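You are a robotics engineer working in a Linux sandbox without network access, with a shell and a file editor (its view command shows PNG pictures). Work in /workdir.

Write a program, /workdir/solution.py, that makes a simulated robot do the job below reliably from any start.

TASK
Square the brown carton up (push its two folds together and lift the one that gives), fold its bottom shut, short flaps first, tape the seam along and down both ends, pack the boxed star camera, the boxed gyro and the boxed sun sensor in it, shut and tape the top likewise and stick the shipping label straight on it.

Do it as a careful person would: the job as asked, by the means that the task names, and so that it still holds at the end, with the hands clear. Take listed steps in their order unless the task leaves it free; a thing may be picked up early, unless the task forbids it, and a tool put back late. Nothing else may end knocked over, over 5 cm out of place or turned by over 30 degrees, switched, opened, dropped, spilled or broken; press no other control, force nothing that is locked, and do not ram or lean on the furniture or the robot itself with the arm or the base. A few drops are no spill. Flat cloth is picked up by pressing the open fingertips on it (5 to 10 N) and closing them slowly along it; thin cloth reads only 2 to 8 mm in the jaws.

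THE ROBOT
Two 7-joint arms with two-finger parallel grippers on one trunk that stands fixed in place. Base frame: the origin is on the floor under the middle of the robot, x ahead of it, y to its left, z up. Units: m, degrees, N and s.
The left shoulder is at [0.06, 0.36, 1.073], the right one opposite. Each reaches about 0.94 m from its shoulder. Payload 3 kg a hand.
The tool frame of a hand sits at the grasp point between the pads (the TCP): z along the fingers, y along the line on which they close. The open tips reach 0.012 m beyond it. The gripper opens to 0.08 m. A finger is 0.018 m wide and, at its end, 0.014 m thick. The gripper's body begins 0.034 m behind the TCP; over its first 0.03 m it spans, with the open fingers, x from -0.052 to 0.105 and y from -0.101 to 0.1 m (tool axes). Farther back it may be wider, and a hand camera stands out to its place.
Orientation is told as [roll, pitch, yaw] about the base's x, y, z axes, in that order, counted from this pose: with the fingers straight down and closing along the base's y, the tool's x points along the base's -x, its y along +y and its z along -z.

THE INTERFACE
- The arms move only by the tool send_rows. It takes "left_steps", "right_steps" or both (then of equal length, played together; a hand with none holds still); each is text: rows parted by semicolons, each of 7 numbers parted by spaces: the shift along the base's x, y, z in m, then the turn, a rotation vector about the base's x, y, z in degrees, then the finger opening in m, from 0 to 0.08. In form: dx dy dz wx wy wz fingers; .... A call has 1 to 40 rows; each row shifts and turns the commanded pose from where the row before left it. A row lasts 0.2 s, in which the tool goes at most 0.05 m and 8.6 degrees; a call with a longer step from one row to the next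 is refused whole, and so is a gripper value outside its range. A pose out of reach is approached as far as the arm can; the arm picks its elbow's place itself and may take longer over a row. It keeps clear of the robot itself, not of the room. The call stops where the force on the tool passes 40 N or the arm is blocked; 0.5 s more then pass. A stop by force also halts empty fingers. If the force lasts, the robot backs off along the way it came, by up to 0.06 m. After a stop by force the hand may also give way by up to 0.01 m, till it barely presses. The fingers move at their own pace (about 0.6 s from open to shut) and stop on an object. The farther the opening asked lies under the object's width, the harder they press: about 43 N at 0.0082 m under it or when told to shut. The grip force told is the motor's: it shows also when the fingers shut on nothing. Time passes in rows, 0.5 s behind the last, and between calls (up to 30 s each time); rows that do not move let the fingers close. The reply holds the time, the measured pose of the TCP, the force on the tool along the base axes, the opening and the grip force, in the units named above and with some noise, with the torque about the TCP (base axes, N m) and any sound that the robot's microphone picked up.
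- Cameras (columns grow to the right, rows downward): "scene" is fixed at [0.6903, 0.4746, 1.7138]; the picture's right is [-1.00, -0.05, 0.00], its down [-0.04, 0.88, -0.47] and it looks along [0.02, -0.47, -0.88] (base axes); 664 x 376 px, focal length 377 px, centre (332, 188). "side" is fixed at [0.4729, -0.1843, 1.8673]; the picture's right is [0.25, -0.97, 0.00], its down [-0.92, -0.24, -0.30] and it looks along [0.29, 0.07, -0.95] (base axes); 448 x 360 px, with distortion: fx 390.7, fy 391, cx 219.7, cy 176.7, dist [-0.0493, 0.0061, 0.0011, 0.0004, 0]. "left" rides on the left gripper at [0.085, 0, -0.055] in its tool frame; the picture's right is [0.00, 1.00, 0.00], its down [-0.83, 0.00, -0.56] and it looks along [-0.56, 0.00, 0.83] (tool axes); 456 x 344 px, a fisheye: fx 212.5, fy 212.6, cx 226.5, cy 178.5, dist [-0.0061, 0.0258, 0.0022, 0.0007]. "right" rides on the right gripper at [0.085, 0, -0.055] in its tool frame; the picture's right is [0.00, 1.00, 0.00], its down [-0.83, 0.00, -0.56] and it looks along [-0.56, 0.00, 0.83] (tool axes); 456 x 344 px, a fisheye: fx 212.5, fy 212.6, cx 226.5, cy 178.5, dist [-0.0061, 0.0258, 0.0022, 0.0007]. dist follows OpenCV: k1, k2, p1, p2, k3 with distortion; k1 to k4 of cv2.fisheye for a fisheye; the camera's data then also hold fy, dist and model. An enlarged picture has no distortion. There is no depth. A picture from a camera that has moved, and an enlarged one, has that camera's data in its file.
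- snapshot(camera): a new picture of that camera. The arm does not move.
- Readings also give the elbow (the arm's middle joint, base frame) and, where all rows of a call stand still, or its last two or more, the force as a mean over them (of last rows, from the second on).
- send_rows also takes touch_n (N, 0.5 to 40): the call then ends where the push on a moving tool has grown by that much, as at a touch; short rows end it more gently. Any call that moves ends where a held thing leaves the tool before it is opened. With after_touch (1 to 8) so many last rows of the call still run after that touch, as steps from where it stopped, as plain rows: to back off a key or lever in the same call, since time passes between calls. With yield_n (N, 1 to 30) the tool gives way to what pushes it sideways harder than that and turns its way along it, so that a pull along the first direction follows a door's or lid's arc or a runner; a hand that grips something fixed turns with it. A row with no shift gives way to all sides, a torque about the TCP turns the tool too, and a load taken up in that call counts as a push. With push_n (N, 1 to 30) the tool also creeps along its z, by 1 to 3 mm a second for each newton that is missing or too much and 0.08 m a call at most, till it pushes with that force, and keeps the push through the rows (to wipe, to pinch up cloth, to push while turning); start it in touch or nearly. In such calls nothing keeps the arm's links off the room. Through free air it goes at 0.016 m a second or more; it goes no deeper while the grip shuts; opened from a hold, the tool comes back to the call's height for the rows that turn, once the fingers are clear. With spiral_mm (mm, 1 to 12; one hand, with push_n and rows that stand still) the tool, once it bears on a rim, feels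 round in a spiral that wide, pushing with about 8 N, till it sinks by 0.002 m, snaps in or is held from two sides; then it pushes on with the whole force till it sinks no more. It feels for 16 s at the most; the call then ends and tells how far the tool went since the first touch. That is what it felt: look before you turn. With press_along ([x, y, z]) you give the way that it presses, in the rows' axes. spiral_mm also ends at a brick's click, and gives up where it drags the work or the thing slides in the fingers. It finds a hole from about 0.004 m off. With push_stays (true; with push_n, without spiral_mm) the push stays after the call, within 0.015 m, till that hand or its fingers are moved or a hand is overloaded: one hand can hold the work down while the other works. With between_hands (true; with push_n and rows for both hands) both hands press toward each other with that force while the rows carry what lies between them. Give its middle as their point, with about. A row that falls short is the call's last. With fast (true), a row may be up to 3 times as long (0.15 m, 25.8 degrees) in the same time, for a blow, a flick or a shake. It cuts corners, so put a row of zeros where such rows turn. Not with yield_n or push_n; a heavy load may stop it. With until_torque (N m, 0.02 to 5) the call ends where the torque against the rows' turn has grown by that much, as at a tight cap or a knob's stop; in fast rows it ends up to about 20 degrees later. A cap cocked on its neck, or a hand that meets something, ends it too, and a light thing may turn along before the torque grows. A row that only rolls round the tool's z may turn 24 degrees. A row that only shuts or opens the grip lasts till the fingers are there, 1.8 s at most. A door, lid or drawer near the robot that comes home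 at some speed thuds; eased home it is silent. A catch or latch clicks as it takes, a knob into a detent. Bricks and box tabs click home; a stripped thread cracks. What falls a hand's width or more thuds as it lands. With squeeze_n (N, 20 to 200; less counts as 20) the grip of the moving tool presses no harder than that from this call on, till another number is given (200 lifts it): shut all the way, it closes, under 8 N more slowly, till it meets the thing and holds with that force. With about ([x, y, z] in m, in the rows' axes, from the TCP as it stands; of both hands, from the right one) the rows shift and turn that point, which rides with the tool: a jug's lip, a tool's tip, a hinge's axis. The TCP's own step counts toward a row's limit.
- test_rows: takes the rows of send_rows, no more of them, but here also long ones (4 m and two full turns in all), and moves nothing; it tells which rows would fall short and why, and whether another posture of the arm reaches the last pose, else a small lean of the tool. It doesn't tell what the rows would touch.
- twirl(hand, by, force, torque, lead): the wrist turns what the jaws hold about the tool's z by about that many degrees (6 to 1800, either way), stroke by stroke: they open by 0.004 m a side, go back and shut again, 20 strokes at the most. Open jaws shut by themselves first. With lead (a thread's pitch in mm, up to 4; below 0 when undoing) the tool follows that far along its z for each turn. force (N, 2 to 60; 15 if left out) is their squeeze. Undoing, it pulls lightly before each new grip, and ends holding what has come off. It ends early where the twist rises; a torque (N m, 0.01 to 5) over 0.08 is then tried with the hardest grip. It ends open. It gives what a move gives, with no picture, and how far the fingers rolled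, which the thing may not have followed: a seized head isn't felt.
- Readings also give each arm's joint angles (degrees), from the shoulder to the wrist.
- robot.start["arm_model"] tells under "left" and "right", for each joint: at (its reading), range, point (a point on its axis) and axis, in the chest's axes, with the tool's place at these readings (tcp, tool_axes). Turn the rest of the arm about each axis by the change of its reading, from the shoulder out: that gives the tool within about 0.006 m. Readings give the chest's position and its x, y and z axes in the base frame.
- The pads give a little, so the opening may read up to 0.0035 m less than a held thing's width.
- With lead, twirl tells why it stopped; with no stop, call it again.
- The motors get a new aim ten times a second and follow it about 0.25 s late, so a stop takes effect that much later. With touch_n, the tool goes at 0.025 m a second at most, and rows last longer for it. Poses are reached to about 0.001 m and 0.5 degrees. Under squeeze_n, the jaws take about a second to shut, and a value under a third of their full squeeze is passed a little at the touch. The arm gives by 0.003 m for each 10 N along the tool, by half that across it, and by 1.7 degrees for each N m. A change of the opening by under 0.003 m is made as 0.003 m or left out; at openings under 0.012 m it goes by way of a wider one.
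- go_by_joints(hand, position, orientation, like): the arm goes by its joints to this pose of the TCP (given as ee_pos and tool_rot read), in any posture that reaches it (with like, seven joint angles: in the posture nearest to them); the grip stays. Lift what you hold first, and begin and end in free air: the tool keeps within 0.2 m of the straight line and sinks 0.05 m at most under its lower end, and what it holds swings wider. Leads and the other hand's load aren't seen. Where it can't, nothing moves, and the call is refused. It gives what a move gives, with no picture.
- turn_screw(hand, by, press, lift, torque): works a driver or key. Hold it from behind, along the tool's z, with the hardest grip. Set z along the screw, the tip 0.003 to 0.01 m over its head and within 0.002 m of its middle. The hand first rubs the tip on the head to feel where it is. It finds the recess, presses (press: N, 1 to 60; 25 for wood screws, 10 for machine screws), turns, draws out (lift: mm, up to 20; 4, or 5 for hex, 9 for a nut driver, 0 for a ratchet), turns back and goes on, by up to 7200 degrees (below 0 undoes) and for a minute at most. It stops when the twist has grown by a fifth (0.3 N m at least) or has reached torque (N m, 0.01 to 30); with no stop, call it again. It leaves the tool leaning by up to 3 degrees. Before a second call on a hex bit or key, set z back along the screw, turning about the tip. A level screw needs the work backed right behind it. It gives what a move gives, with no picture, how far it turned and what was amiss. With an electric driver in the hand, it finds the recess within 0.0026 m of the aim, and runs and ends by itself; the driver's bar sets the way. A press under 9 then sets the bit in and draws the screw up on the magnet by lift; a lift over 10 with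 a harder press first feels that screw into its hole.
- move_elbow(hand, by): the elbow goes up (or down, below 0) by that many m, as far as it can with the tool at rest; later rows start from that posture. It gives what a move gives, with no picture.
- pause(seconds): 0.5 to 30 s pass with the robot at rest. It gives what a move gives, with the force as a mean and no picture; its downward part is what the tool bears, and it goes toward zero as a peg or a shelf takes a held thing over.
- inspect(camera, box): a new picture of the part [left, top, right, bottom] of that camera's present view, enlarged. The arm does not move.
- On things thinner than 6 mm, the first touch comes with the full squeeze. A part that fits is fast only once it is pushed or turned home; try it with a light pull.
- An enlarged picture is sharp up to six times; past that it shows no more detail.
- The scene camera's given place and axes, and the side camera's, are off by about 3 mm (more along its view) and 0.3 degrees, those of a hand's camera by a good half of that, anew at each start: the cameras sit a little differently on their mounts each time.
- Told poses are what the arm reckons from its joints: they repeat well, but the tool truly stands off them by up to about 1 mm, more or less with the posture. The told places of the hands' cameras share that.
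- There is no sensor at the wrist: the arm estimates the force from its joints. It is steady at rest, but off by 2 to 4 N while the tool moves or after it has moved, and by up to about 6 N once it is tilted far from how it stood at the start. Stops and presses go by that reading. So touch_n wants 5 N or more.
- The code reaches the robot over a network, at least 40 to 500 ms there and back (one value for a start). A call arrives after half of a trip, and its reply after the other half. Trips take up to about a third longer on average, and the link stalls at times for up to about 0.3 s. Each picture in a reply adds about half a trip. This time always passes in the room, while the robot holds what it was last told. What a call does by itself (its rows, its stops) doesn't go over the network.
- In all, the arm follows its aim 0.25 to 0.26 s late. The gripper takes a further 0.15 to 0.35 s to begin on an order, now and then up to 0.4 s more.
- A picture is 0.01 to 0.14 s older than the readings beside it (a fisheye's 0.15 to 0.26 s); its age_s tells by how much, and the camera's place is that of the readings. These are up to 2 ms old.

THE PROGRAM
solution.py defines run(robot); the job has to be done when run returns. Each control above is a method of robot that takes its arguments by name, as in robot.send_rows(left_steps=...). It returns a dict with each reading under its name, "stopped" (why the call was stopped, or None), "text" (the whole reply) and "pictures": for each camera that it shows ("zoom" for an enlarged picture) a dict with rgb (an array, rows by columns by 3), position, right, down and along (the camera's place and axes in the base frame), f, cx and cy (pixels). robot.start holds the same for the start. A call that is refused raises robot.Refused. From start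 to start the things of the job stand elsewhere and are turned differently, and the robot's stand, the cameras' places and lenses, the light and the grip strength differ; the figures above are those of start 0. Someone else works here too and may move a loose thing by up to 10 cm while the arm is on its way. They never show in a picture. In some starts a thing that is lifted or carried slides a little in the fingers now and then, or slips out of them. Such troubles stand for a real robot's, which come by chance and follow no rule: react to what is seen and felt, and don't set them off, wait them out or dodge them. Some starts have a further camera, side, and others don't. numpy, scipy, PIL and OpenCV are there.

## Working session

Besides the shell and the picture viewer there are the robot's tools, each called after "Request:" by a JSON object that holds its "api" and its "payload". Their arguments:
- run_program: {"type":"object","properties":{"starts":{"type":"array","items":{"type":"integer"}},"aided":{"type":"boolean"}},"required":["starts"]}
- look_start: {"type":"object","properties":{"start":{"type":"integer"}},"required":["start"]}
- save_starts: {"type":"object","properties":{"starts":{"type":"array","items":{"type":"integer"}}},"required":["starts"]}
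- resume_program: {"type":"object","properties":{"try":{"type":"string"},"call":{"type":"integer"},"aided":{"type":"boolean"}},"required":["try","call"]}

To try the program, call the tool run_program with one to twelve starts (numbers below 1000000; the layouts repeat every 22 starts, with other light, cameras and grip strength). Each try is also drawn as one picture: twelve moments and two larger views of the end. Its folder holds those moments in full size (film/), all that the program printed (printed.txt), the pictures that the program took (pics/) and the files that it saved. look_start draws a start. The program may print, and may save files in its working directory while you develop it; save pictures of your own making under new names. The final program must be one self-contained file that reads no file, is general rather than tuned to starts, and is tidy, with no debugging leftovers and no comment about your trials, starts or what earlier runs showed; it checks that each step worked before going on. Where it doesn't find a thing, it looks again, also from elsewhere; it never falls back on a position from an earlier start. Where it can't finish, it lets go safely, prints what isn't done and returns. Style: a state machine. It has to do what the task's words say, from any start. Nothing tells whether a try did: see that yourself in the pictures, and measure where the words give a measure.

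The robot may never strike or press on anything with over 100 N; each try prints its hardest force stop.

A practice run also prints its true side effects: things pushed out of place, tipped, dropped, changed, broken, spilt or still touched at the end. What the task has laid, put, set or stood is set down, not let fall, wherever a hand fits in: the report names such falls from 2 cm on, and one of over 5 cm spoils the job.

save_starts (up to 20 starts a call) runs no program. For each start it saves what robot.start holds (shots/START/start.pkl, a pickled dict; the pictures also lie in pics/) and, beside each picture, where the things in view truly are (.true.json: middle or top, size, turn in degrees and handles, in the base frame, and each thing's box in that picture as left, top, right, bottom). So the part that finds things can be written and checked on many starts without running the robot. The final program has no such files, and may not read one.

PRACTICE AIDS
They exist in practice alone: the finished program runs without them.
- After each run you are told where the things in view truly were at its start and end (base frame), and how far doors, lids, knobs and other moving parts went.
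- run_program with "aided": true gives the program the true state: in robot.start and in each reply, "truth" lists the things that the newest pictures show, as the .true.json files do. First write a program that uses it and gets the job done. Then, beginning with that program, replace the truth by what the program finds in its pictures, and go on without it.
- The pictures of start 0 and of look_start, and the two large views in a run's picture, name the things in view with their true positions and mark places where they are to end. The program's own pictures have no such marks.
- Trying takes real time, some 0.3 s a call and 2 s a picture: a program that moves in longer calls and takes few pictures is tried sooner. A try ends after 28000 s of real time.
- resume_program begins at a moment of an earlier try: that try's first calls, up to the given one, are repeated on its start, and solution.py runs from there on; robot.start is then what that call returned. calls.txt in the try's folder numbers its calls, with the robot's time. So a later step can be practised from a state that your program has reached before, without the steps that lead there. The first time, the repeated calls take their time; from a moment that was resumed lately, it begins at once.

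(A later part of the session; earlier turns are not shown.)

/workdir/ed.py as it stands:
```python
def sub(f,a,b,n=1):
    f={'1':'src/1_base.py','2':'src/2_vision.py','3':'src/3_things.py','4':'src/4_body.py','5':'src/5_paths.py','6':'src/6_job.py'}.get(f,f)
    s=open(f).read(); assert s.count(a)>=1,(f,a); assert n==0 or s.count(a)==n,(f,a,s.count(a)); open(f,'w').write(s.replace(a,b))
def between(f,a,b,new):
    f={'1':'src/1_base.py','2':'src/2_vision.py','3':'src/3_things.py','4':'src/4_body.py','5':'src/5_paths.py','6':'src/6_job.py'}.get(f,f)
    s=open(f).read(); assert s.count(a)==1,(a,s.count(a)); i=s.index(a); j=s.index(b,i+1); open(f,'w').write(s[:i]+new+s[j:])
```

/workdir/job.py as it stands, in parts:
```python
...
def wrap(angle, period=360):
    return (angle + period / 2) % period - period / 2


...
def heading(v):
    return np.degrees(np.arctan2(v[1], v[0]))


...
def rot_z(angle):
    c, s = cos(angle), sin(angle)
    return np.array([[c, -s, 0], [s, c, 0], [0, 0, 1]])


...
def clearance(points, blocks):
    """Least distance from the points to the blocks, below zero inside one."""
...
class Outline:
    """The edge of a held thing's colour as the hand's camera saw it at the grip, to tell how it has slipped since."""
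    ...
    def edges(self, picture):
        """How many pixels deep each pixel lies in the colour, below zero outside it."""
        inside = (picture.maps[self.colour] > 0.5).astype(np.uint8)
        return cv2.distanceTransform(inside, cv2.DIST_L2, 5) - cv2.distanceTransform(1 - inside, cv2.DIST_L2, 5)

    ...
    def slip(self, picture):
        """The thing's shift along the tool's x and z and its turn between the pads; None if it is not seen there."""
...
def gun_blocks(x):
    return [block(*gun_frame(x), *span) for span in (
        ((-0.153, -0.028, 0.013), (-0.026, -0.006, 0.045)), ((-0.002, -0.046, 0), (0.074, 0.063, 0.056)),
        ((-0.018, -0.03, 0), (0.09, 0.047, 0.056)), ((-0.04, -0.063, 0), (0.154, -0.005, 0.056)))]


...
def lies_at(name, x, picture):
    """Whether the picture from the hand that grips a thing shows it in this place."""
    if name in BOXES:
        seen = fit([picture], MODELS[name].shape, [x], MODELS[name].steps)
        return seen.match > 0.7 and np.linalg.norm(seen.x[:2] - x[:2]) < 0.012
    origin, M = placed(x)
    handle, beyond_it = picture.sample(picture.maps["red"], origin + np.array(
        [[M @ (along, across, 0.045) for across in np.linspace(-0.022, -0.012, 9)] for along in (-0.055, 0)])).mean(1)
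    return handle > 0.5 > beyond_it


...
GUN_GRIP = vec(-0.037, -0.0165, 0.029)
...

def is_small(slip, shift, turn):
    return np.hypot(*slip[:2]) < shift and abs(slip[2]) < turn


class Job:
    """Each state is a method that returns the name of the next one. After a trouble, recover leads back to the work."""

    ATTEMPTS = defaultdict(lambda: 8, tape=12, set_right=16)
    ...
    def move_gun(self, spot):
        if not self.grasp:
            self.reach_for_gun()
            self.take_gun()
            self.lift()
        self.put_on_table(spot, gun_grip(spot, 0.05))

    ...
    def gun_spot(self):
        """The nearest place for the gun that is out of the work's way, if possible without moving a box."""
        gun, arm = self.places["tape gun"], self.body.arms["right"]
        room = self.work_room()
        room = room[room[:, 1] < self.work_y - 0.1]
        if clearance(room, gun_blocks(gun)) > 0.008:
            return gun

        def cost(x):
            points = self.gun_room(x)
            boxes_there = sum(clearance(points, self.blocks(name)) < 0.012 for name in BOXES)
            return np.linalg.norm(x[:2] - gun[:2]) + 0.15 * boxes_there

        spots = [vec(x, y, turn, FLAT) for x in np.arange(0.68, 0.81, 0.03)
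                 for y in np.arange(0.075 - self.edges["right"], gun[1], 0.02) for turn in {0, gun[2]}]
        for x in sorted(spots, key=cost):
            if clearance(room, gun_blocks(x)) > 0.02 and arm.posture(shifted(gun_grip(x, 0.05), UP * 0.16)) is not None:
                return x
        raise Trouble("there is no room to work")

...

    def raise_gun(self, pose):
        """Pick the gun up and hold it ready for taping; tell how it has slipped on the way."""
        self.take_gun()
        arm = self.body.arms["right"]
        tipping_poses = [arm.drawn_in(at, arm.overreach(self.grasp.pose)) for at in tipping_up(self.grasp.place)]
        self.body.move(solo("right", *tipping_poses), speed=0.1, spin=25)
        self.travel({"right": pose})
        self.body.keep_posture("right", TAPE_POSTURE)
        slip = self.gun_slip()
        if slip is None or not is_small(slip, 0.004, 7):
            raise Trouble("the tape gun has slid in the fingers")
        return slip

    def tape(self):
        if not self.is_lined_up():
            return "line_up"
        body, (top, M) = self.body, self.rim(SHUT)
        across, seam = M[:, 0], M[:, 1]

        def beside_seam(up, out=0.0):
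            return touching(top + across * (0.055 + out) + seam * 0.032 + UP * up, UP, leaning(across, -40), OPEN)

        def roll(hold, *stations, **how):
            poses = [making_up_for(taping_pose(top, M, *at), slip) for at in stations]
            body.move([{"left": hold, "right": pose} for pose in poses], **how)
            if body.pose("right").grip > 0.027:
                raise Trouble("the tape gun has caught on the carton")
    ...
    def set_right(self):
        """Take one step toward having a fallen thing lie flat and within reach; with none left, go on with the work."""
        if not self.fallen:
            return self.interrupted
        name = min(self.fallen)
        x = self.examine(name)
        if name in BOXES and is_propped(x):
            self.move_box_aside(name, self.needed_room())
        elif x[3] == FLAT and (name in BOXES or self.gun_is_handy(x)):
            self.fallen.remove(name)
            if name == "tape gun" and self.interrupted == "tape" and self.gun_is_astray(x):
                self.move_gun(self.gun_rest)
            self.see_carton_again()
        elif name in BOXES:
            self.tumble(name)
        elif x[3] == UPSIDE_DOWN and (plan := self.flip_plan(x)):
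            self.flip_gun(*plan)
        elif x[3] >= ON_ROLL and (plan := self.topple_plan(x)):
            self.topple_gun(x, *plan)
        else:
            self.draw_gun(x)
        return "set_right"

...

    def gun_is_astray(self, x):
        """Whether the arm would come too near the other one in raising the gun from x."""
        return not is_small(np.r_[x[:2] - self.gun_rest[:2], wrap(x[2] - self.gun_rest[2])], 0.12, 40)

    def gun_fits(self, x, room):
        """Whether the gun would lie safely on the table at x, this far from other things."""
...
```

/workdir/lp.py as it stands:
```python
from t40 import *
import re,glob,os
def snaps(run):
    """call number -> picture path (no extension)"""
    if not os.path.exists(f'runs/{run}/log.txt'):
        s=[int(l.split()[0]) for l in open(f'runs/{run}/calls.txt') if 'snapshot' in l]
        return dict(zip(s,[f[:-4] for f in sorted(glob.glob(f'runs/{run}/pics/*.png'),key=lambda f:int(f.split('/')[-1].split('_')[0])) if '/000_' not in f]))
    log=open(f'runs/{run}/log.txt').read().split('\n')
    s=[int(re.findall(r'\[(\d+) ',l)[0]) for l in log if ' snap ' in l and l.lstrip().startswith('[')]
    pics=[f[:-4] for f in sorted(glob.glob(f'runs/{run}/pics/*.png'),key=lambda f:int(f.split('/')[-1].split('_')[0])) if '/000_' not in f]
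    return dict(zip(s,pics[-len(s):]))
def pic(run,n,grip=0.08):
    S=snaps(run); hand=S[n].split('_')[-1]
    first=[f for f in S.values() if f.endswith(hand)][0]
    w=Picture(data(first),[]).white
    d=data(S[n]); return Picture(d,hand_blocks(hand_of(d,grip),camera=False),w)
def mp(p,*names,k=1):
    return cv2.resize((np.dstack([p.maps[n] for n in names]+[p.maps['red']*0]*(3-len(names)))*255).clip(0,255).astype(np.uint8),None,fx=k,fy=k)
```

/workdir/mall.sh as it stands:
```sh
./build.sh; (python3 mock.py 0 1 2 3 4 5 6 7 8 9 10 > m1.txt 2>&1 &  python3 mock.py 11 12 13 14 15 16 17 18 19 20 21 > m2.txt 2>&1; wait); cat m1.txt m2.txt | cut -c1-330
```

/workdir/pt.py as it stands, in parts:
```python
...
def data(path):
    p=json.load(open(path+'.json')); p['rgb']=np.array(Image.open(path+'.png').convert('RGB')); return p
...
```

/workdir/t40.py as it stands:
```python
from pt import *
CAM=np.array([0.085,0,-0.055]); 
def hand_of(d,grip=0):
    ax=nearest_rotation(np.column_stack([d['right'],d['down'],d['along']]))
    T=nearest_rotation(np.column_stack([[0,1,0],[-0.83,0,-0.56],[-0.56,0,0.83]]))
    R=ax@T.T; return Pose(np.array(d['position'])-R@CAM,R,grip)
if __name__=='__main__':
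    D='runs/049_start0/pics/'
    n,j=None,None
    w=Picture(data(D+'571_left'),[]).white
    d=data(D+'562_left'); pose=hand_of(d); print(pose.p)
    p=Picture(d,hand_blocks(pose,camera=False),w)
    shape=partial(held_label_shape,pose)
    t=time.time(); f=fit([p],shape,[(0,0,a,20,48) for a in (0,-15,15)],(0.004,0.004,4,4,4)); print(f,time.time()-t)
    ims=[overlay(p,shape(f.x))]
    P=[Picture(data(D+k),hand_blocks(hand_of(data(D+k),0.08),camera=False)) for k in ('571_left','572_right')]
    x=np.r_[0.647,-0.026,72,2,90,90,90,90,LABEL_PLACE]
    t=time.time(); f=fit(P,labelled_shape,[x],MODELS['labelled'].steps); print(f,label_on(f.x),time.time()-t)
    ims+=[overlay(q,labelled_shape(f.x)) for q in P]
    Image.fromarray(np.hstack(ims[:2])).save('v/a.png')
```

View /workdir/runs/082_start674/film.png

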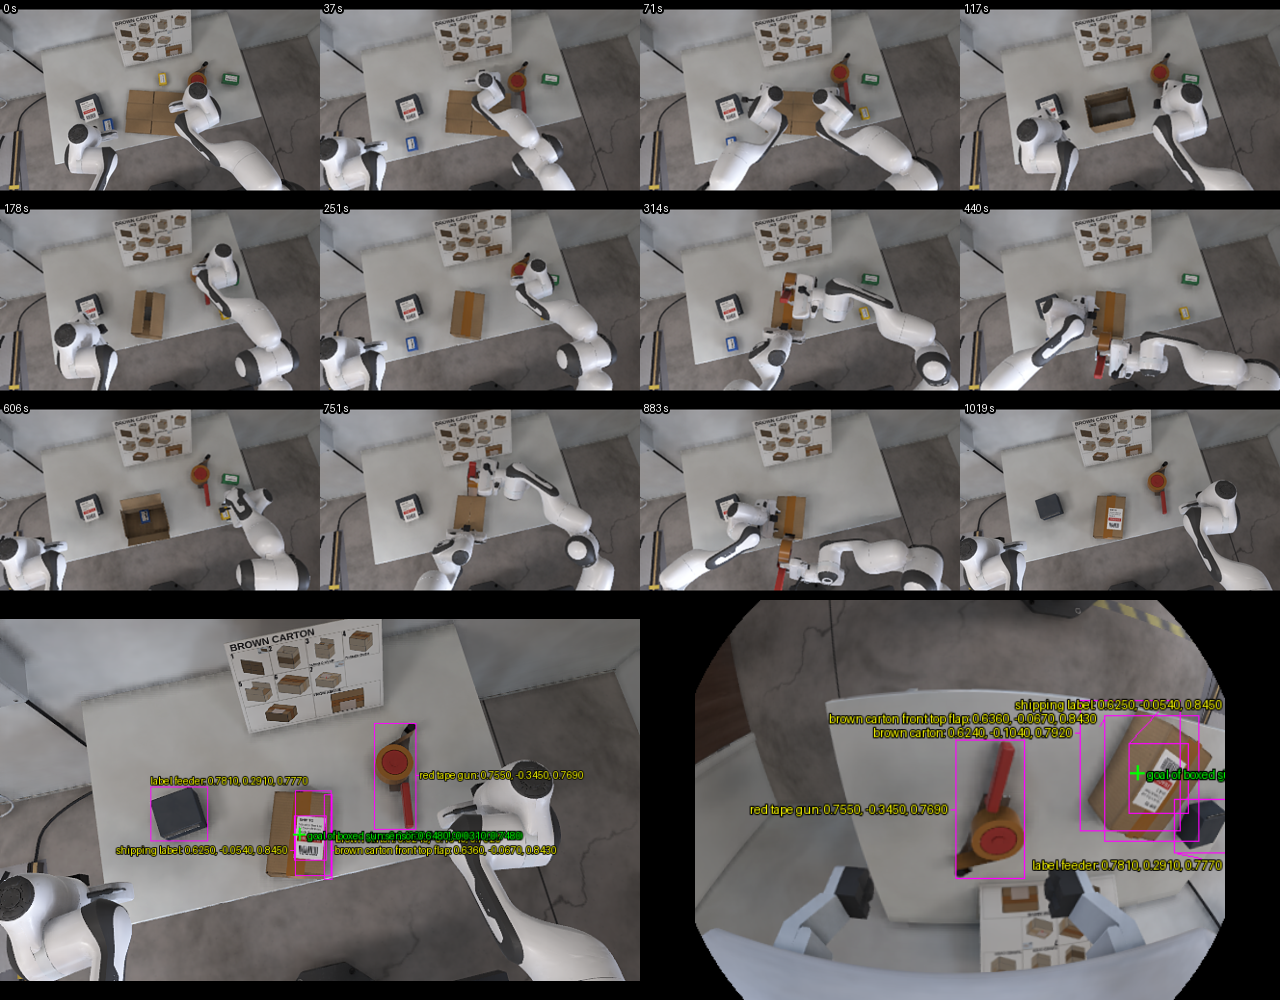

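```bash
cd /workdir && awk 'NR>=103 && NR<=245 || NR>=384 && NR<=466 {d=$2-p; printf "%s:%s%.1f ", $1, substr($4,1,2), d} {p=$2}' runs/082_start674/calls.txt | fold -w 200; echo; cat runs/082_start674/printed.txt; grep -A45 "STATE tape" runs/078_start451/log.txt | grep -v truth | sed -n 12,40p | cut -c1-60; grep -h -A80 "STATE tape" runs/078_start451/log.txt | grep -E "tape:" | head -32 | cut -c1-26 | tr '\n' ' '; grep -l "caught on" runs/*/log.txt runs/*/printed.txt
```

```text
103:sn0.1 104:se3.2 105:se4.6 106:sn0.2 107:se2.7 108:se1.3 109:se1.2 110:se1.5 111:se1.6 112:se1.1 113:se1.0 114:se1.6 115:se2.7 116:se2.0 117:se3.3 118:se4.0 119:se1.6 120:se5.0 121:pa1.7 122:se1.4 
123:se1.6 124:se1.6 125:se2.1 126:go3.1 127:go1.9 128:se1.2 129:se5.3 130:sn0.1 131:se1.9 132:se2.3 133:se1.9 134:se1.9 135:se3.9 136:sn0.1 137:sn0.2 138:se3.4 139:sn0.2 140:sn0.2 141:se3.5 142:sn0.2 
143:se2.3 144:se1.3 145:se4.4 146:sn0.1 147:se1.6 148:se2.4 149:se1.8 150:sn0.1 151:se3.3 152:se4.7 153:sn0.2 154:se2.6 155:se1.2 156:se1.1 157:se1.2 158:se1.2 159:se1.1 160:se1.2 161:se1.4 162:se1.7 
163:se2.6 164:se2.1 165:se3.2 166:pa1.6 167:se2.3 168:se1.8 169:se1.6 170:se3.0 171:se7.0 172:sn0.1 173:se1.6 174:se2.5 175:se1.9 176:se1.2 177:se3.1 178:go2.6 179:sn0.1 180:sn0.3 181:se3.4 182:sn0.1 
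183:sn0.2 184:se5.0 185:se4.7 186:se1.8 187:se5.6 188:se1.3 189:se2.2 190:sn0.1 191:sn0.2 192:se3.4 193:sn0.1 194:go2.1 195:se2.4 196:se1.1 197:se4.4 198:sn0.1 199:se1.5 200:se2.5 201:se2.0 202:sn0.1 
203:se3.2 204:se4.6 205:sn0.1 206:se2.9 207:se1.3 208:se1.2 209:se1.1 210:se1.2 211:se1.1 212:se1.3 213:se1.4 214:se1.6 215:se2.6 216:se2.1 217:se3.3 218:se4.1 219:se1.6 220:se5.0 221:se4.0 222:se1.8 
223:se1.3 224:se2.0 225:se2.3 226:se1.4 227:se1.2 228:se1.3 229:se1.2 230:se2.1 231:se2.4 232:se3.9 233:sn0.1 234:se1.4 235:se2.6 236:se1.8 237:se1.4 238:se4.3 239:go2.4 240:sn0.1 241:sn0.2 242:se2.9 
243:go3.1 244:go2.3 245:sn0.1 384:se4.7 385:sn0.2 386:se2.7 387:se1.3 388:se1.3 389:se1.4 390:se1.0 391:se1.7 392:se1.0 393:se1.7 394:se1.6 395:se2.6 396:se2.1 397:se3.3 398:pa1.7 399:se2.6 400:se1.7 
401:se2.3 402:se3.0 403:se6.4 404:sn0.2 405:se1.5 406:se2.7 407:se1.9 408:se1.2 409:se3.1 410:go2.5 411:sn0.2 412:sn0.2 413:se3.2 414:sn0.2 415:sn0.2 416:se4.5 417:se4.7 418:se1.8 419:se4.7 420:se1.2 
421:se2.5 422:sn0.2 423:sn0.2 424:se3.2 425:sn0.1 426:go2.0 427:se2.5 428:se1.0 429:se4.4 430:sn0.2 431:se1.5 432:se2.4 433:se2.0 434:sn0.2 435:se3.3 436:se4.7 437:sn0.1 438:se3.4 439:se1.2 440:se1.3 
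441:se1.0 442:se1.3 443:se1.0 444:se1.3 445:se1.4 446:se3.4 447:se2.0 448:se3.3 449:se4.2 450:se1.6 451:se5.0 452:se4.1 453:se1.5 454:se1.2 455:se2.1 456:se2.4 457:se1.5 458:se1.2 459:se1.2 460:se1.3 
461:se2.0 462:se2.4 463:se5.5 464:sn0.1 465:se1.4 466:se2.5 
tape: the tape gun has caught on the carton
tape: the tape gun has caught on the carton
tape: the tape gun has caught on the carton
 [125 279s] take:1564 snap right
 [126 283s] raise_gun:1920 send | R [ 0.7643 -0.3722 0.8533]
 [127 288s] travel:1471 send | R [ 0.8023 -0.2394 1.0801] F[
 [128 288s] gun_slip:1626 snap right
 [129 291s] tape:1960 send | L [0.5738 0.0134 0.9334] F[ 0 -
 [130 293s] tape:1961 send | L [0.5732 0.0133 0.9335] F[-2 -
 TEXT heard: rip
 [131 294s] tape:1963 send | L [0.5733 0.0133 0.9335] F[-3 -
 TEXT heard: rip
 [132 295s] tape:1963 send | L [0.5734 0.0133 0.9335] F[-3 -
 TEXT heard: rip
 [133 298s] tape:1966 send | L [0.5738 0.013 0.9336] F[-1 -4
 [134 300s] tape:1967 send | L [0.5739 0.013 0.9336] F[-1 -4
 TEXT heard: rip
 [135 304s] tape:1968 send | L [0.5739 0.0132 0.9336] F[-1 -
 TEXT heard: rip, rip
 [136 308s] tape:1969 send | L [0.6411 0.0571 0.9459] F[-2 1
--
STATE tape call 290 t=651 wall=792
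 [291 655s] travel:1471 send | R [ 0.7832 -0.3492 0.9278] F[
 [292 655s] reach_for_gun:1604 snap right
 [293 658s] tape:1950 go_b | R [ 0.7834 -0.3489 0.9273] F[ 0
 [294 661s] travel:1471 send | L [0.5726 0.0124 0.9754] F[-2
 [295 662s] tape:1953 send | L [0.573 0.0131 0.9006] F[-2 -2
 [296 667s] tape:1954 send | L [0.5732 0.0125 0.86 ] F[-3 -1
 [297 667s] take_gun:1609 snap right
 [298 669s] take:1560 send | R [ 0.7629 -0.3469 0.8143] F[0 
 [299 672s] take:1561 send | R [ 0.7622 -0.3467 0.7694] F[0 
 [300 674s] take:1563 send | R [ 0.7626 -0.3473 0.7699] F[-2
 [117 263s] tape:1950 go_b  [119 267s] tape:1953 send  [120 272s] tape:1954 send  [129 291s] tape:1960 send  [130 293s] tape:1961 send  [131 294s] tape:1963 send  [132 295s] tape:1963 send  [133 298s] tape:1966 send  [134 300s] tape:1967 send  [135 304s] tape:1968 send  [136 308s] tape:1969 send  [137 310s] tape:1972 send  [138 315s] tape:1973 send  [139 320s] tape:1974 send  [140 321s] tape:1975 send  [141 323s] tape:1978 send  [142 325s] tape:1979 send  [143 328s] tape:1980 send  [144 329s] tape:1982 send  [145 331s] tape:1982 send  [146 332s] tape:1982 send  [147 334s] tape:1982 send  [148 336s] tape:1985 send  [149 339s] tape:1986 send  [293 658s] tape:1950 go_b  [295 662s] tape:1953 send  [296 667s] tape:1954 send  [305 686s] tape:1960 send  [306 688s] tape:1961 send  [307 689s] tape:1963 send  [308 690s] tape:1963 send  [309 693s] tape:1966 send runs/082_start674/printed.txt
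```

```bash
cd /workdir && cat > e9.py <<'E'
from ed import *
sub('3','for along in (-0.055, 0)])).mean(1)','for along in (-0.085, 0)])).mean(1)')
sub('6','''            if name == "tape gun" and self.interrupted == "tape" and self.gun_is_astray(x):
                self.move_gun(self.gun_rest)
''','')
sub('6','''    def gun_is_astray(self, x):
        """Whether the arm would come too near the other one in raising the gun from x."""
        return not is_small(np.r_[x[:2] - self.gun_rest[:2], wrap(x[2] - self.gun_rest[2])], 0.12, 40)

''','')
sub('6','''    def raise_gun(self, pose):
''','''    def gun_is_astray(self):
        """Whether the arm would come too near the other one in raising the gun from where it lies."""
        x = self.places["tape gun"]
        return np.linalg.norm(x[:2] - self.gun_rest[:2]) > 0.12 or not points_ahead(x)

    def raise_gun(self, pose):
''')
sub('6','''            return "line_up"
        body, (top, M)''','''            return "line_up"
        if self.gun_is_astray():
            self.move_gun(self.gun_rest)
        body, (top, M)''')
sub('6','''def is_small(slip, shift, turn):
    return np.hypot(*slip[:2]) < shift and abs(slip[2]) < turn
''','''def is_small(slip, shift, turn):
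    return np.hypot(*slip[:2]) < shift and abs(slip[2]) < turn


def points_ahead(x):
    return abs(wrap(x[2])) < 45
''')
sub('6','''        if clearance(room, gun_blocks(gun)) > 0.008:
            return gun
''','''        if clearance(room, gun_blocks(gun)) > 0.008 and points_ahead(gun):
            return gun
''')
sub('6','''                 for y in np.arange(0.075 - self.edges["right"], gun[1], 0.02) for turn in {0, gun[2]}]
        for x in sorted(spots, key=cost):
''','''                 for y in np.arange(0.075 - self.edges["right"], -0.2, 0.02) for turn in {0, gun[2]}]
        for x in sorted(filter(points_ahead, spots), key=cost):
''')
E
python3 e9.py && cp m1.txt m1o.txt && cp m2.txt m2o.txt && bash mall.sh > /dev/null; diff <(cat m1o.txt m2o.txt | sed 's/cpu [0-9]*//') <(cat m1.txt m2.txt| sed 's/cpu [0-9]*//') | cut -c1-250; cat > t90.py <<'E'
from lp import *
run='082_start662'
def held(n):
    p=pic(run,n,0.022); return p,hand_of(data(snaps(run)[n]),0.022)
for a,b in ((417,440),(417,368),(417,92),(440,368),(368,417),(368,92),(92,368),(465,23)):
    p,P=held(a); x=np.r_[(P.p-rot_z(heading(-P.R[:,0]))@GUN_GRIP)[:2],heading(-P.R[:,0]),0]
    o=Outline(p,P,'red',gun_blocks(x)[0]); print(a,b,len(o.points),o.slip(held(b)[0]),lies_at('tape gun',x,p))
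E
python3 t90.py
```

```text
417 440 161 [ 0.0003 -0.0023 -0.5   ] True
417 368 161 [0.001 0.    0.875] True
417 92 161 [ 0.     -0.0034 -1.375 ] True
440 368 124 [0.     0.0015 1.25  ] True
368 417 127 [-0.0001 -0.0002 -1.125 ] True
368 92 127 [-0.0008  0.      0.5   ] True
92 368 103 [-0.0014  0.001   0.    ] True
465 23 169 [0.     0.0014 2.    ] True
```

Request:
{"api": "run_program", "payload": {"starts": [662,674,678,880,883,884,885,886,888,889,891,892]}}

```text
start 662: the program ran to its end; ended at 730 s after 403 calls; force stops 0; side effects: none; picture: runs/083_start662/film.png
truly, at the start (base frame, m): brown carton middle [0.687, 0.111, 0.742], turned -78.0 degrees; boxed star camera middle [0.775, -0.424, 0.761], turned 36.0 degrees; brown carton inside top [0.643, 0.101, 0.818], turned -78.0 degrees; boxed gyro middle [0.666, 0.379, 0.76], turned -25.0 degrees; boxed sun sensor middle [0.777, 0.29, 0.756], turned 9.0 degrees; shipping label middle [0.899, 0.391, 0.815], turned -64.0 degrees; brown carton back bottom flap middle [0.631, -0.055, 0.751], turned to 0.0 degrees (shut 90.0, open 0.0); brown carton back wall middle [0.718, -0.036, 0.751], turned to 178.0 degrees (shut 90.0, open 0.0); red tape gun middle [0.764, -0.261, 0.769], turned 8.0 degrees; brown carton back top flap middle [0.804, -0.018, 0.751], turned to 0.0 degrees (shut 90.0, open 0.0); brown carton front bottom flap middle [0.6, 0.092, 0.742], turned to 0.0 degrees (shut 90.0, open 0.0); brown carton left bottom flap middle [0.596, 0.127, 0.748], turned to 0.0 degrees (shut 90.0, open 0.0); brown carton left wall middle [0.679, 0.145, 0.748], turned to 2.0 degrees (shut 90.0, open 0.0); brown carton front top flap middle [0.773, 0.129, 0.742], turned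 to 0.0 degrees (shut 90.0, open 0.0); brown carton left top flap middle [0.762, 0.162, 0.748], turned to 0.0 degrees (shut 90.0, open 0.0)
truly, at the end (base frame, m): brown carton middle [0.63, -0.103, 0.792], turned 161.0 degrees; boxed star camera middle [0.655, -0.01, 0.804], turned 71.0 degrees; brown carton inside top [0.655, -0.031, 0.748], turned 161.0 degrees; boxed gyro middle [0.661, 0.007, 0.763], turned 71.0 degrees; boxed sun sensor middle [0.64, -0.056, 0.761], turned 161.0 degrees; shipping label middle [0.631, -0.053, 0.845], turned -109.0 degrees; red tape gun middle [0.764, -0.259, 0.769], turned 8.0 degrees; brown carton front top flap middle [0.642, -0.067, 0.843], turned to 90.3 degrees (shut 90.0, open 0.0)
truly, parts that move: brown carton back bottom flap turns from 90 (shut) to 0 (open) degrees: 0 at the start, 0 to 90.3 on the way, 90 at the end; brown carton back wall turns from 90 (shut) to 0 (open) degrees: 178 at the start, 46.9 to 178 on the way, 92.6 at the end; brown carton back top flap turns from 90 (shut) to 0 (open) degrees: 0 at the start, -62.5 to 90.3 on the way, 90.2 at the end; brown carton front bottom flap turns from 90 (shut) to 0 (open) degrees: 0 at the start, -1.6 to 90.3 on the way, 90 at the end; brown carton left bottom flap turns from 90 (shut) to 0 (open) degrees: 0 at the start, 0 to 152.3 on the way, 89.7 at the end; brown carton left wall turns from 90 (shut) to 0 (open) degrees: 2 at the start, 2 to 133.1 on the way, 87.4 at the end; brown carton front top flap turns from 90 (shut) to 0 (open) degrees: 0 at the start, -62.1 to 90.3 on the way, 90.3 at the end; brown carton left top flap turns from 90 (shut) to 0 (open) degrees: 0 at the start, 0 to 153.3 on the way, 90 at the end
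last state finish t=730
pack: stopped in row 6 (left hand): the held thing left the tool; the commanded pose is now the measured one
pack: the fingers have met something on their way to the gyro
LABEL [ 0.6507 -0.0269 70.875   5.3125 90.     90.     90.     90.     -0.0325  0.0113  0.    ] truth:

start 674: the program ran to its end; ended at 1016 s after 517 calls; force stops 0; side effects: none; picture: runs/083_start674/film.png
truly, at the start (base frame, m): boxed star camera middle [0.767, -0.54, 0.761], turned 68.0 degrees; brown carton inside top [0.65, 0.001, 0.818], turned -107.0 degrees; boxed gyro middle [0.658, 0.208, 0.76], turned -180.0 degrees; boxed sun sensor middle [0.859, -0.151, 0.756], turned 174.0 degrees; shipping label middle [0.755, 0.287, 0.815], turned -82.0 degrees; brown carton back wall middle [0.648, -0.156, 0.751], turned to 178.0 degrees (shut 90.0, open 0.0); brown carton back bottom flap middle [0.563, -0.13, 0.751], turned to 0.0 degrees (shut 90.0, open 0.0); brown carton back top flap middle [0.733, -0.182, 0.751], turned to 0.0 degrees (shut 90.0, open 0.0); red tape gun middle [0.755, -0.345, 0.769], turned -10.0 degrees; brown carton left bottom flap middle [0.622, 0.046, 0.748], turned to 0.0 degrees (shut 90.0, open 0.0); label feeder middle [0.781, 0.291, 0.777], turned -82.0 degrees; brown carton front bottom flap middle [0.608, 0.014, 0.742], turned to 0.0 degrees (shut 90.0, open 0.0); brown carton front top flap middle [0.777, -0.039, 0.742], turned to 0.0 degrees (shut 90.0, open 0.0); brown carton left wall middle [0.703, 0.021, 0.748], turned to 2.0 degrees (shut 90.0, open 0.0); brown carton left top flap middle [0.784, -0.004, 0.748], turned to 0.0 degrees (shut 90.0, open 0.0)
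truly, at the end (base frame, m): brown carton middle [0.629, -0.104, 0.792], turned 161.0 degrees; boxed star camera middle [0.657, -0.009, 0.804], turned 71.0 degrees; brown carton inside top [0.654, -0.032, 0.748], turned 161.0 degrees; boxed gyro middle [0.663, 0.005, 0.763], turned -109.0 degrees; boxed sun sensor middle [0.642, -0.058, 0.761], turned -19.0 degrees; shipping label middle [0.631, -0.056, 0.845], turned -109.0 degrees; red tape gun middle [0.747, -0.343, 0.769], turned -9.0 degrees; label feeder middle [0.781, 0.291, 0.777], turned -82.0 degrees; brown carton front top flap middle [0.641, -0.068, 0.843], turned to 90.3 degrees (shut 90.0, open 0.0)
truly, parts that move: brown carton back wall turns from 90 (shut) to 0 (open) degrees: 178 at the start, 45.3 to 178 on the way, 92.6 at the end; brown carton back bottom flap turns from 90 (shut) to 0 (open) degrees: 0 at the start, 0 to 90.4 on the way, 90 at the end; brown carton back top flap turns from 90 (shut) to 0 (open) degrees: 0 at the start, -62.8 to 90.4 on the way, 90.2 at the end; brown carton left bottom flap turns from 90 (shut) to 0 (open) degrees: 0 at the start, 0 to 154.7 on the way, 89.7 at the end; brown carton front bottom flap turns from 90 (shut) to 0 (open) degrees: 0 at the start, -1.7 to 90.3 on the way, 90 at the end; brown carton front top flap turns from 90 (shut) to 0 (open) degrees: 0 at the start, -62.6 to 90.3 on the way, 90.3 at the end; brown carton left wall turns from 90 (shut) to 0 (open) degrees: 2 at the start, 2 to 134.7 on the way, 87.4 at the end; brown carton left top flap turns from 90 (shut) to 0 (open) degrees: 0 at the start, -0.1 to 154.2 on the way, 90.1 at the end
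last state finish t=1016
tape: the tape gun has caught on the carton
tape: the tape gun has caught on the carton
tape: the tape gun has caught on the carton
LABEL [ 0.6521 -0.0295 70.6875  4.5938 90.     90.     90.     90.1875 -0.0352  0.0102  0.0938] truth:

start 678: the program ran to its end; ended at 804 s after 397 calls; force stops 0; side effects: none; picture: runs/083_start678/film.png
truly, at the start (base frame, m): brown carton middle [0.701, 0.12, 0.742], turned -77.0 degrees; boxed star camera middle [0.795, -0.445, 0.761], turned -33.0 degrees; brown carton inside top [0.657, 0.11, 0.818], turned -77.0 degrees; boxed gyro middle [0.668, 0.391, 0.76], turned -5.0 degrees; boxed sun sensor middle [0.806, 0.333, 0.756], turned 155.0 degrees; shipping label middle [0.915, 0.408, 0.815], turned -100.0 degrees; red tape gun middle [0.737, -0.272, 0.769], turned 4.0 degrees; brown carton right bottom flap middle [0.659, -0.08, 0.744], turned to -0.0 degrees (shut 90.0, open 0.0); brown carton back bottom flap middle [0.647, -0.046, 0.751], turned to 0.0 degrees (shut 90.0, open 0.0); brown carton right wall middle [0.741, -0.061, 0.744], turned to 2.0 degrees (shut 90.0, open 0.0); brown carton back wall middle [0.734, -0.027, 0.751], turned to 178.0 degrees (shut 90.0, open 0.0); brown carton back top flap middle [0.82, -0.007, 0.751], turned to 0.0 degrees (shut 90.0, open 0.0); brown carton front bottom flap middle [0.614, 0.1, 0.742], turned to 0.0 degrees (shut 90.0, open 0.0); brown carton left bottom flap middle [0.61, 0.135, 0.748], turned to 0.0 degrees (shut 90.0, open 0.0); brown carton left wall middle [0.693, 0.154, 0.748], turned to 2.0 degrees (shut 90.0, open 0.0)
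truly, at the end (base frame, m): brown carton middle [0.628, -0.105, 0.792], turned 163.0 degrees; boxed star camera middle [0.654, -0.011, 0.804], turned 74.0 degrees; brown carton inside top [0.65, -0.032, 0.748], turned 163.0 degrees; boxed gyro middle [0.657, 0.005, 0.763], turned 73.0 degrees; boxed sun sensor middle [0.638, -0.065, 0.761], turned -17.0 degrees; shipping label middle [0.627, -0.055, 0.845], turned -107.0 degrees; red tape gun middle [0.736, -0.272, 0.769], turned 5.0 degrees; brown carton front top flap middle [0.639, -0.068, 0.843], turned to 90.3 degrees (shut 90.0, open 0.0)
truly, parts that move: brown carton right bottom flap turns from 90 (shut) to 0 (open) degrees: -0 at the start, -0 to 157.8 on the way, 89.7 at the end; brown carton back bottom flap turns from 90 (shut) to 0 (open) degrees: 0 at the start, 0 to 90.4 on the way, 90 at the end; brown carton right wall turns from 90 (shut) to 0 (open) degrees: 2 at the start, 2 to 133.4 on the way, 87.4 at the end; brown carton back wall turns from 90 (shut) to 0 (open) degrees: 178 at the start, 46.6 to 178 on the way, 92.6 at the end; brown carton back top flap turns from 90 (shut) to 0 (open) degrees: 0 at the start, -62.7 to 90.4 on the way, 90.2 at the end; brown carton front bottom flap turns from 90 (shut) to 0 (open) degrees: 0 at the start, -1.6 to 90.3 on the way, 90 at the end; brown carton left bottom flap turns from 90 (shut) to 0 (open) degrees: 0 at the start, 0 to 155.5 on the way, 89.7 at the end; brown carton left wall turns from 90 (shut) to 0 (open) degrees: 2 at the start, 2 to 133.4 on the way, 87.4 at the end
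last state finish t=804
pack: the fingers missed the gyro
tape: the tape gun has slid in the fingers
LABEL [ 0.6469 -0.034  73.0625  4.2188 90.     90.     90.     90.     -0.03    0.0138  0.1875] truth:

start 880: the program ran to its end; ended at 752 s after 360 calls; force stops 0; side effects: none; picture: runs/083_start880/film.png
truly, at the start (base frame, m): boxed star camera middle [0.8, -0.554, 0.761], turned -23.0 degrees; brown carton inside top [0.701, 0.011, 0.818], turned -93.0 degrees; boxed gyro middle [0.612, 0.324, 0.76], turned -6.0 degrees; boxed sun sensor middle [0.602, 0.224, 0.756], turned -90.0 degrees; shipping label middle [0.844, 0.329, 0.815], turned -66.0 degrees; brown carton back bottom flap middle [0.65, -0.137, 0.751], turned to 0.0 degrees (shut 90.0, open 0.0); brown carton back wall middle [0.739, -0.141, 0.751], turned to 178.0 degrees (shut 90.0, open 0.0); brown carton back top flap middle [0.828, -0.145, 0.751], turned to 0.0 degrees (shut 90.0, open 0.0); brown carton front bottom flap middle [0.657, 0.013, 0.742], turned to 0.0 degrees (shut 90.0, open 0.0); red tape gun middle [0.76, -0.35, 0.769], turned -7.0 degrees; brown carton left bottom flap middle [0.663, 0.048, 0.748], turned to 0.0 degrees (shut 90.0, open 0.0); brown carton left wall middle [0.747, 0.044, 0.748], turned to 2.0 degrees (shut 90.0, open 0.0); brown carton front top flap middle [0.835, 0.005, 0.742], turned to 0.0 degrees (shut 90.0, open 0.0); brown carton left top flap middle [0.832, 0.04, 0.748], turned to 0.0 degrees (shut 90.0, open 0.0); label feeder middle [0.868, 0.339, 0.777], turned -66.0 degrees
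truly, at the end (base frame, m): brown carton middle [0.628, -0.106, 0.792], turned 164.0 degrees; boxed star camera middle [0.651, -0.013, 0.804], turned -106.0 degrees; brown carton inside top [0.65, -0.032, 0.748], turned 164.0 degrees; boxed gyro middle [0.658, 0.005, 0.763], turned 74.0 degrees; shipping label middle [0.627, -0.056, 0.845], turned -107.0 degrees; red tape gun middle [0.761, -0.347, 0.769], turned -7.0 degrees; brown carton front top flap middle [0.639, -0.069, 0.843], turned to 90.3 degrees (shut 90.0, open 0.0)
truly, parts that move: brown carton back bottom flap turns from 90 (shut) to 0 (open) degrees: 0 at the start, 0 to 90.4 on the way, 90 at the end; brown carton back wall turns from 90 (shut) to 0 (open) degrees: 178 at the start, 45.7 to 178 on the way, 92.6 at the end; brown carton back top flap turns from 90 (shut) to 0 (open) degrees: 0 at the start, -63.3 to 90.4 on the way, 90.3 at the end; brown carton front bottom flap turns from 90 (shut) to 0 (open) degrees: 0 at the start, -1.8 to 90.3 on the way, 90 at the end; brown carton left bottom flap turns from 90 (shut) to 0 (open) degrees: 0 at the start, 0 to 153.3 on the way, 89.7 at the end; brown carton left wall turns from 90 (shut) to 0 (open) degrees: 2 at the start, 2 to 134.3 on the way, 87.4 at the end; brown carton front top flap turns from 90 (shut) to 0 (open) degrees: 0 at the start, -62.9 to 90.3 on the way, 90.3 at the end; brown carton left top flap turns from 90 (shut) to 0 (open) degrees: 0 at the start, 0 to 154.7 on the way, 90.6 at the end
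last state finish t=751
LABEL [ 0.6453 -0.0289 74.3125  4.     90.     90.     90.     89.8125 -0.0322  0.0128 -1.9688] truth:

start 883: the program ran to its end; ended at 747 s after 384 calls; force stops 0; side effects: none; picture: runs/083_start883/film.png
truly, at the start (base frame, m): brown carton middle [0.697, 0.068, 0.742], turned -74.0 degrees; boxed star camera middle [0.727, -0.418, 0.761], turned -125.0 degrees; brown carton inside top [0.654, 0.056, 0.818], turned -74.0 degrees; boxed gyro middle [0.66, 0.368, 0.76], turned -123.0 degrees; boxed sun sensor middle [0.829, 0.245, 0.756], turned -161.0 degrees; shipping label middle [0.862, 0.44, 0.815], turned -75.0 degrees; brown carton back bottom flap middle [0.653, -0.101, 0.751], turned to 0.0 degrees (shut 90.0, open 0.0); red tape gun middle [0.807, -0.225, 0.769], turned 2.0 degrees; brown carton back wall middle [0.738, -0.076, 0.751], turned to 178.0 degrees (shut 90.0, open 0.0); brown carton left bottom flap middle [0.606, 0.078, 0.748], turned to 0.0 degrees (shut 90.0, open 0.0); brown carton left wall middle [0.687, 0.102, 0.748], turned to 2.0 degrees (shut 90.0, open 0.0); brown carton front bottom flap middle [0.612, 0.043, 0.742], turned to 0.0 degrees (shut 90.0, open 0.0); brown carton back top flap middle [0.824, -0.052, 0.751], turned to 0.0 degrees (shut 90.0, open 0.0); brown carton left top flap middle [0.769, 0.125, 0.748], turned to 0.0 degrees (shut 90.0, open 0.0)
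truly, at the end (base frame, m): brown carton middle [0.628, -0.071, 0.792], turned 161.0 degrees; boxed star camera middle [0.651, 0.021, 0.804], turned -108.0 degrees; brown carton inside top [0.653, 0.001, 0.748], turned 161.0 degrees; boxed gyro middle [0.659, 0.039, 0.763], turned -109.0 degrees; boxed sun sensor middle [0.638, -0.029, 0.761], turned 161.0 degrees; shipping label middle [0.63, -0.018, 0.845], turned -109.0 degrees
truly, parts that move: brown carton back bottom flap turns from 90 (shut) to 0 (open) degrees: 0 at the start, 0 to 90.3 on the way, 90 at the end; brown carton back wall turns from 90 (shut) to 0 (open) degrees: 178 at the start, 45.4 to 178 on the way, 92.5 at the end; brown carton left bottom flap turns from 90 (shut) to 0 (open) degrees: 0 at the start, 0 to 153.5 on the way, 89.7 at the end; brown carton left wall turns from 90 (shut) to 0 (open) degrees: 2 at the start, 2 to 134.6 on the way, 87.5 at the end; brown carton front bottom flap turns from 90 (shut) to 0 (open) degrees: 0 at the start, -2.2 to 90.3 on the way, 90 at the end; brown carton back top flap turns from 90 (shut) to 0 (open) degrees: 0 at the start, -62.5 to 90.3 on the way, 90.2 at the end; brown carton left top flap turns from 90 (shut) to 0 (open) degrees: 0 at the start, 0 to 155.1 on the way, 90.6 at the end; brown carton front top flap turns from 90 (shut) to 0 (open) degrees: 0 at the start, -61.9 to 90.3 on the way, 90.2 at the end
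last state finish t=747
tape: the tape gun has slid in the fingers
LABEL [ 0.6511  0.0069 71.0625  5.625  90.     90.     90.     89.4375 -0.0287  0.0112 -0.0938] truth:

start 884: the program ran to its end; ended at 683 s after 356 calls; force stops 0; side effects: none; picture: runs/083_start884/film.png
truly, at the start (base frame, m): brown carton middle [0.689, 0.081, 0.742], turned -82.0 degrees; boxed star camera middle [0.615, -0.478, 0.761], turned 3.0 degrees; brown carton inside top [0.645, 0.075, 0.818], turned -82.0 degrees; boxed gyro middle [0.706, 0.288, 0.76], turned 153.0 degrees; boxed sun sensor middle [0.817, 0.308, 0.756], turned -20.0 degrees; shipping label middle [0.689, 0.419, 0.815], turned -85.0 degrees; brown carton back bottom flap middle [0.623, -0.08, 0.751], turned to 0.0 degrees (shut 90.0, open 0.0); brown carton back wall middle [0.711, -0.067, 0.751], turned to 178.0 degrees (shut 90.0, open 0.0); red tape gun middle [0.71, -0.309, 0.769], turned 8.0 degrees; brown carton back top flap middle [0.799, -0.054, 0.751], turned to 0.0 degrees (shut 90.0, open 0.0); brown carton front bottom flap middle [0.601, 0.068, 0.742], turned to 0.0 degrees (shut 90.0, open 0.0); brown carton left bottom flap middle [0.6, 0.103, 0.748], turned to 0.0 degrees (shut 90.0, open 0.0); label feeder middle [0.715, 0.422, 0.777], turned -85.0 degrees; brown carton left wall middle [0.684, 0.116, 0.748], turned to 2.0 degrees (shut 90.0, open 0.0); brown carton front top flap middle [0.777, 0.094, 0.742], turned to 0.0 degrees (shut 90.0, open 0.0); brown carton left top flap middle [0.768, 0.128, 0.748], turned to 0.0 degrees (shut 90.0, open 0.0)
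truly, at the end (base frame, m): brown carton middle [0.632, -0.105, 0.792], turned 163.0 degrees; boxed star camera middle [0.656, -0.011, 0.804], turned 72.0 degrees; brown carton inside top [0.654, -0.032, 0.748], turned 163.0 degrees; boxed gyro middle [0.66, 0.006, 0.763], turned -107.0 degrees; boxed sun sensor middle [0.639, -0.064, 0.761], turned 162.0 degrees; shipping label middle [0.632, -0.052, 0.845], turned -107.0 degrees; label feeder middle [0.715, 0.422, 0.777], turned -85.0 degrees; red tape gun middle [0.711, -0.304, 0.769], turned 9.0 degrees; brown carton front top flap middle [0.643, -0.069, 0.843], turned to 90.3 degrees (shut 90.0, open 0.0)
truly, parts that move: brown carton back bottom flap turns from 90 (shut) to 0 (open) degrees: 0 at the start, 0 to 90.3 on the way, 90 at the end; brown carton back wall turns from 90 (shut) to 0 (open) degrees: 178 at the start, 45.7 to 178 on the way, 92.6 at the end; brown carton back top flap turns from 90 (shut) to 0 (open) degrees: 0 at the start, -64 to 90.4 on the way, 90.2 at the end; brown carton front bottom flap turns from 90 (shut) to 0 (open) degrees: 0 at the start, -1.5 to 90.3 on the way, 90 at the end; brown carton left bottom flap turns from 90 (shut) to 0 (open) degrees: 0 at the start, 0 to 157.4 on the way, 89.7 at the end; brown carton left wall turns from 90 (shut) to 0 (open) degrees: 2 at the start, 2 to 134.3 on the way, 87.4 at the end; brown carton front top flap turns from 90 (shut) to 0 (open) degrees: 0 at the start, -63.3 to 90.3 on the way, 90.3 at the end; brown carton left top flap turns from 90 (shut) to 0 (open) degrees: 0 at the start, 0 to 155.5 on the way, 90.7 at the end
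last state finish t=683
LABEL [ 0.6494 -0.0267 72.875   5.5    90.     90.     90.     89.25   -0.0291  0.0105  0.0938] truth:

start 885: the program ran to its end; ended at 279 s after 196 calls; force stops 1, the hardest at 40 N; side effects: none; picture: runs/083_start885/film.png
truly, at the start (base frame, m): boxed star camera middle [0.713, -0.509, 0.761], turned -102.0 degrees; brown carton inside top [0.676, -0.002, 0.818], turned -106.0 degrees; boxed gyro middle [0.67, 0.225, 0.76], turned 157.0 degrees; boxed sun sensor middle [0.782, 0.215, 0.756], turned -156.0 degrees; shipping label middle [0.711, 0.378, 0.815], turned -78.0 degrees; label feeder middle [0.736, 0.383, 0.777], turned -78.0 degrees; brown carton back bottom flap middle [0.592, -0.134, 0.751], turned to 0.0 degrees (shut 90.0, open 0.0); brown carton back wall middle [0.678, -0.158, 0.751], turned to 178.0 degrees (shut 90.0, open 0.0); brown carton left bottom flap middle [0.647, 0.043, 0.748], turned to 0.0 degrees (shut 90.0, open 0.0); brown carton front bottom flap middle [0.633, 0.01, 0.742], turned to 0.0 degrees (shut 90.0, open 0.0); brown carton left wall middle [0.729, 0.02, 0.748], turned to 2.0 degrees (shut 90.0, open 0.0); brown carton back top flap middle [0.763, -0.183, 0.751], turned to 0.0 degrees (shut 90.0, open 0.0); red tape gun middle [0.719, -0.36, 0.769], turned 6.0 degrees; brown carton left top flap middle [0.81, -0.004, 0.748], turned to 0.0 degrees (shut 90.0, open 0.0); brown carton front top flap middle [0.804, -0.039, 0.742], turned to 0.0 degrees (shut 90.0, open 0.0)
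truly, at the end (base frame, m): brown carton middle [0.663, 0.082, 0.843], turned -90.0 degrees; boxed star camera middle [0.713, -0.509, 0.761], turned -102.0 degrees; brown carton inside top [0.618, 0.012, 0.874], turned -90.0 degrees; boxed gyro middle [0.58, 0.352, 0.76], turned -180.0 degrees; boxed sun sensor middle [0.58, 0.49, 0.756], turned -135.0 degrees; shipping label middle [0.711, 0.378, 0.815], turned -78.0 degrees; label feeder middle [0.736, 0.383, 0.777], turned -78.0 degrees; brown carton left bottom flap middle [0.578, 0.05, 0.947], turned to 0.0 degrees (shut 90.0, open 0.0); brown carton left wall middle [0.663, 0.049, 0.947], turned to 66.2 degrees (shut 90.0, open 0.0); brown carton front bottom flap middle [0.574, 0.082, 0.843], turned to 0.1 degrees (shut 90.0, open 0.0); brown carton back bottom flap middle [0.573, -0.071, 0.845], turned to 0.0 degrees (shut 90.0, open 0.0); red tape gun middle [0.803, -0.376, 0.769], turned 0.0 degrees; brown carton back wall middle [0.662, -0.072, 0.845], turned to 113.8 degrees (shut 90.0, open 0.0); brown carton left top flap middle [0.747, 0.049, 0.947], turned to 0.0 degrees (shut 90.0, open 0.0)
truly, parts that move: brown carton back bottom flap turns from 90 (shut) to 0 (open) degrees: 0 at the start, 0 to 0 on the way, 0 at the end; brown carton back wall turns from 90 (shut) to 0 (open) degrees: 178 at the start, 53.6 to 178 on the way, 113.8 at the end; brown carton left bottom flap turns from 90 (shut) to 0 (open) degrees: 0 at the start, 0 to 0 on the way, 0 at the end; brown carton front bottom flap turns from 90 (shut) to 0 (open) degrees: 0 at the start, 0 to 0.1 on the way, 0.1 at the end; brown carton left wall turns from 90 (shut) to 0 (open) degrees: 2 at the start, 2 to 126.4 on the way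, 66.2 at the end; brown carton back top flap turns from 90 (shut) to 0 (open) degrees: 0 at the start, 0 to 0 on the way, 0 at the end; brown carton left top flap turns from 90 (shut) to 0 (open) degrees: 0 at the start, 0 to 0 on the way, 0 at the end; brown carton front top flap turns from 90 (shut) to 0 (open) degrees: 0 at the start, 0 to 0 on the way, 0 at the end
last state recover t=279
square_up: stopped in row 3 (right hand): the force on the tool passed its limit at 40 N (the readings are from after the stop); the commanded pose is now the measured one
check_squared: the carton does not stand as it should
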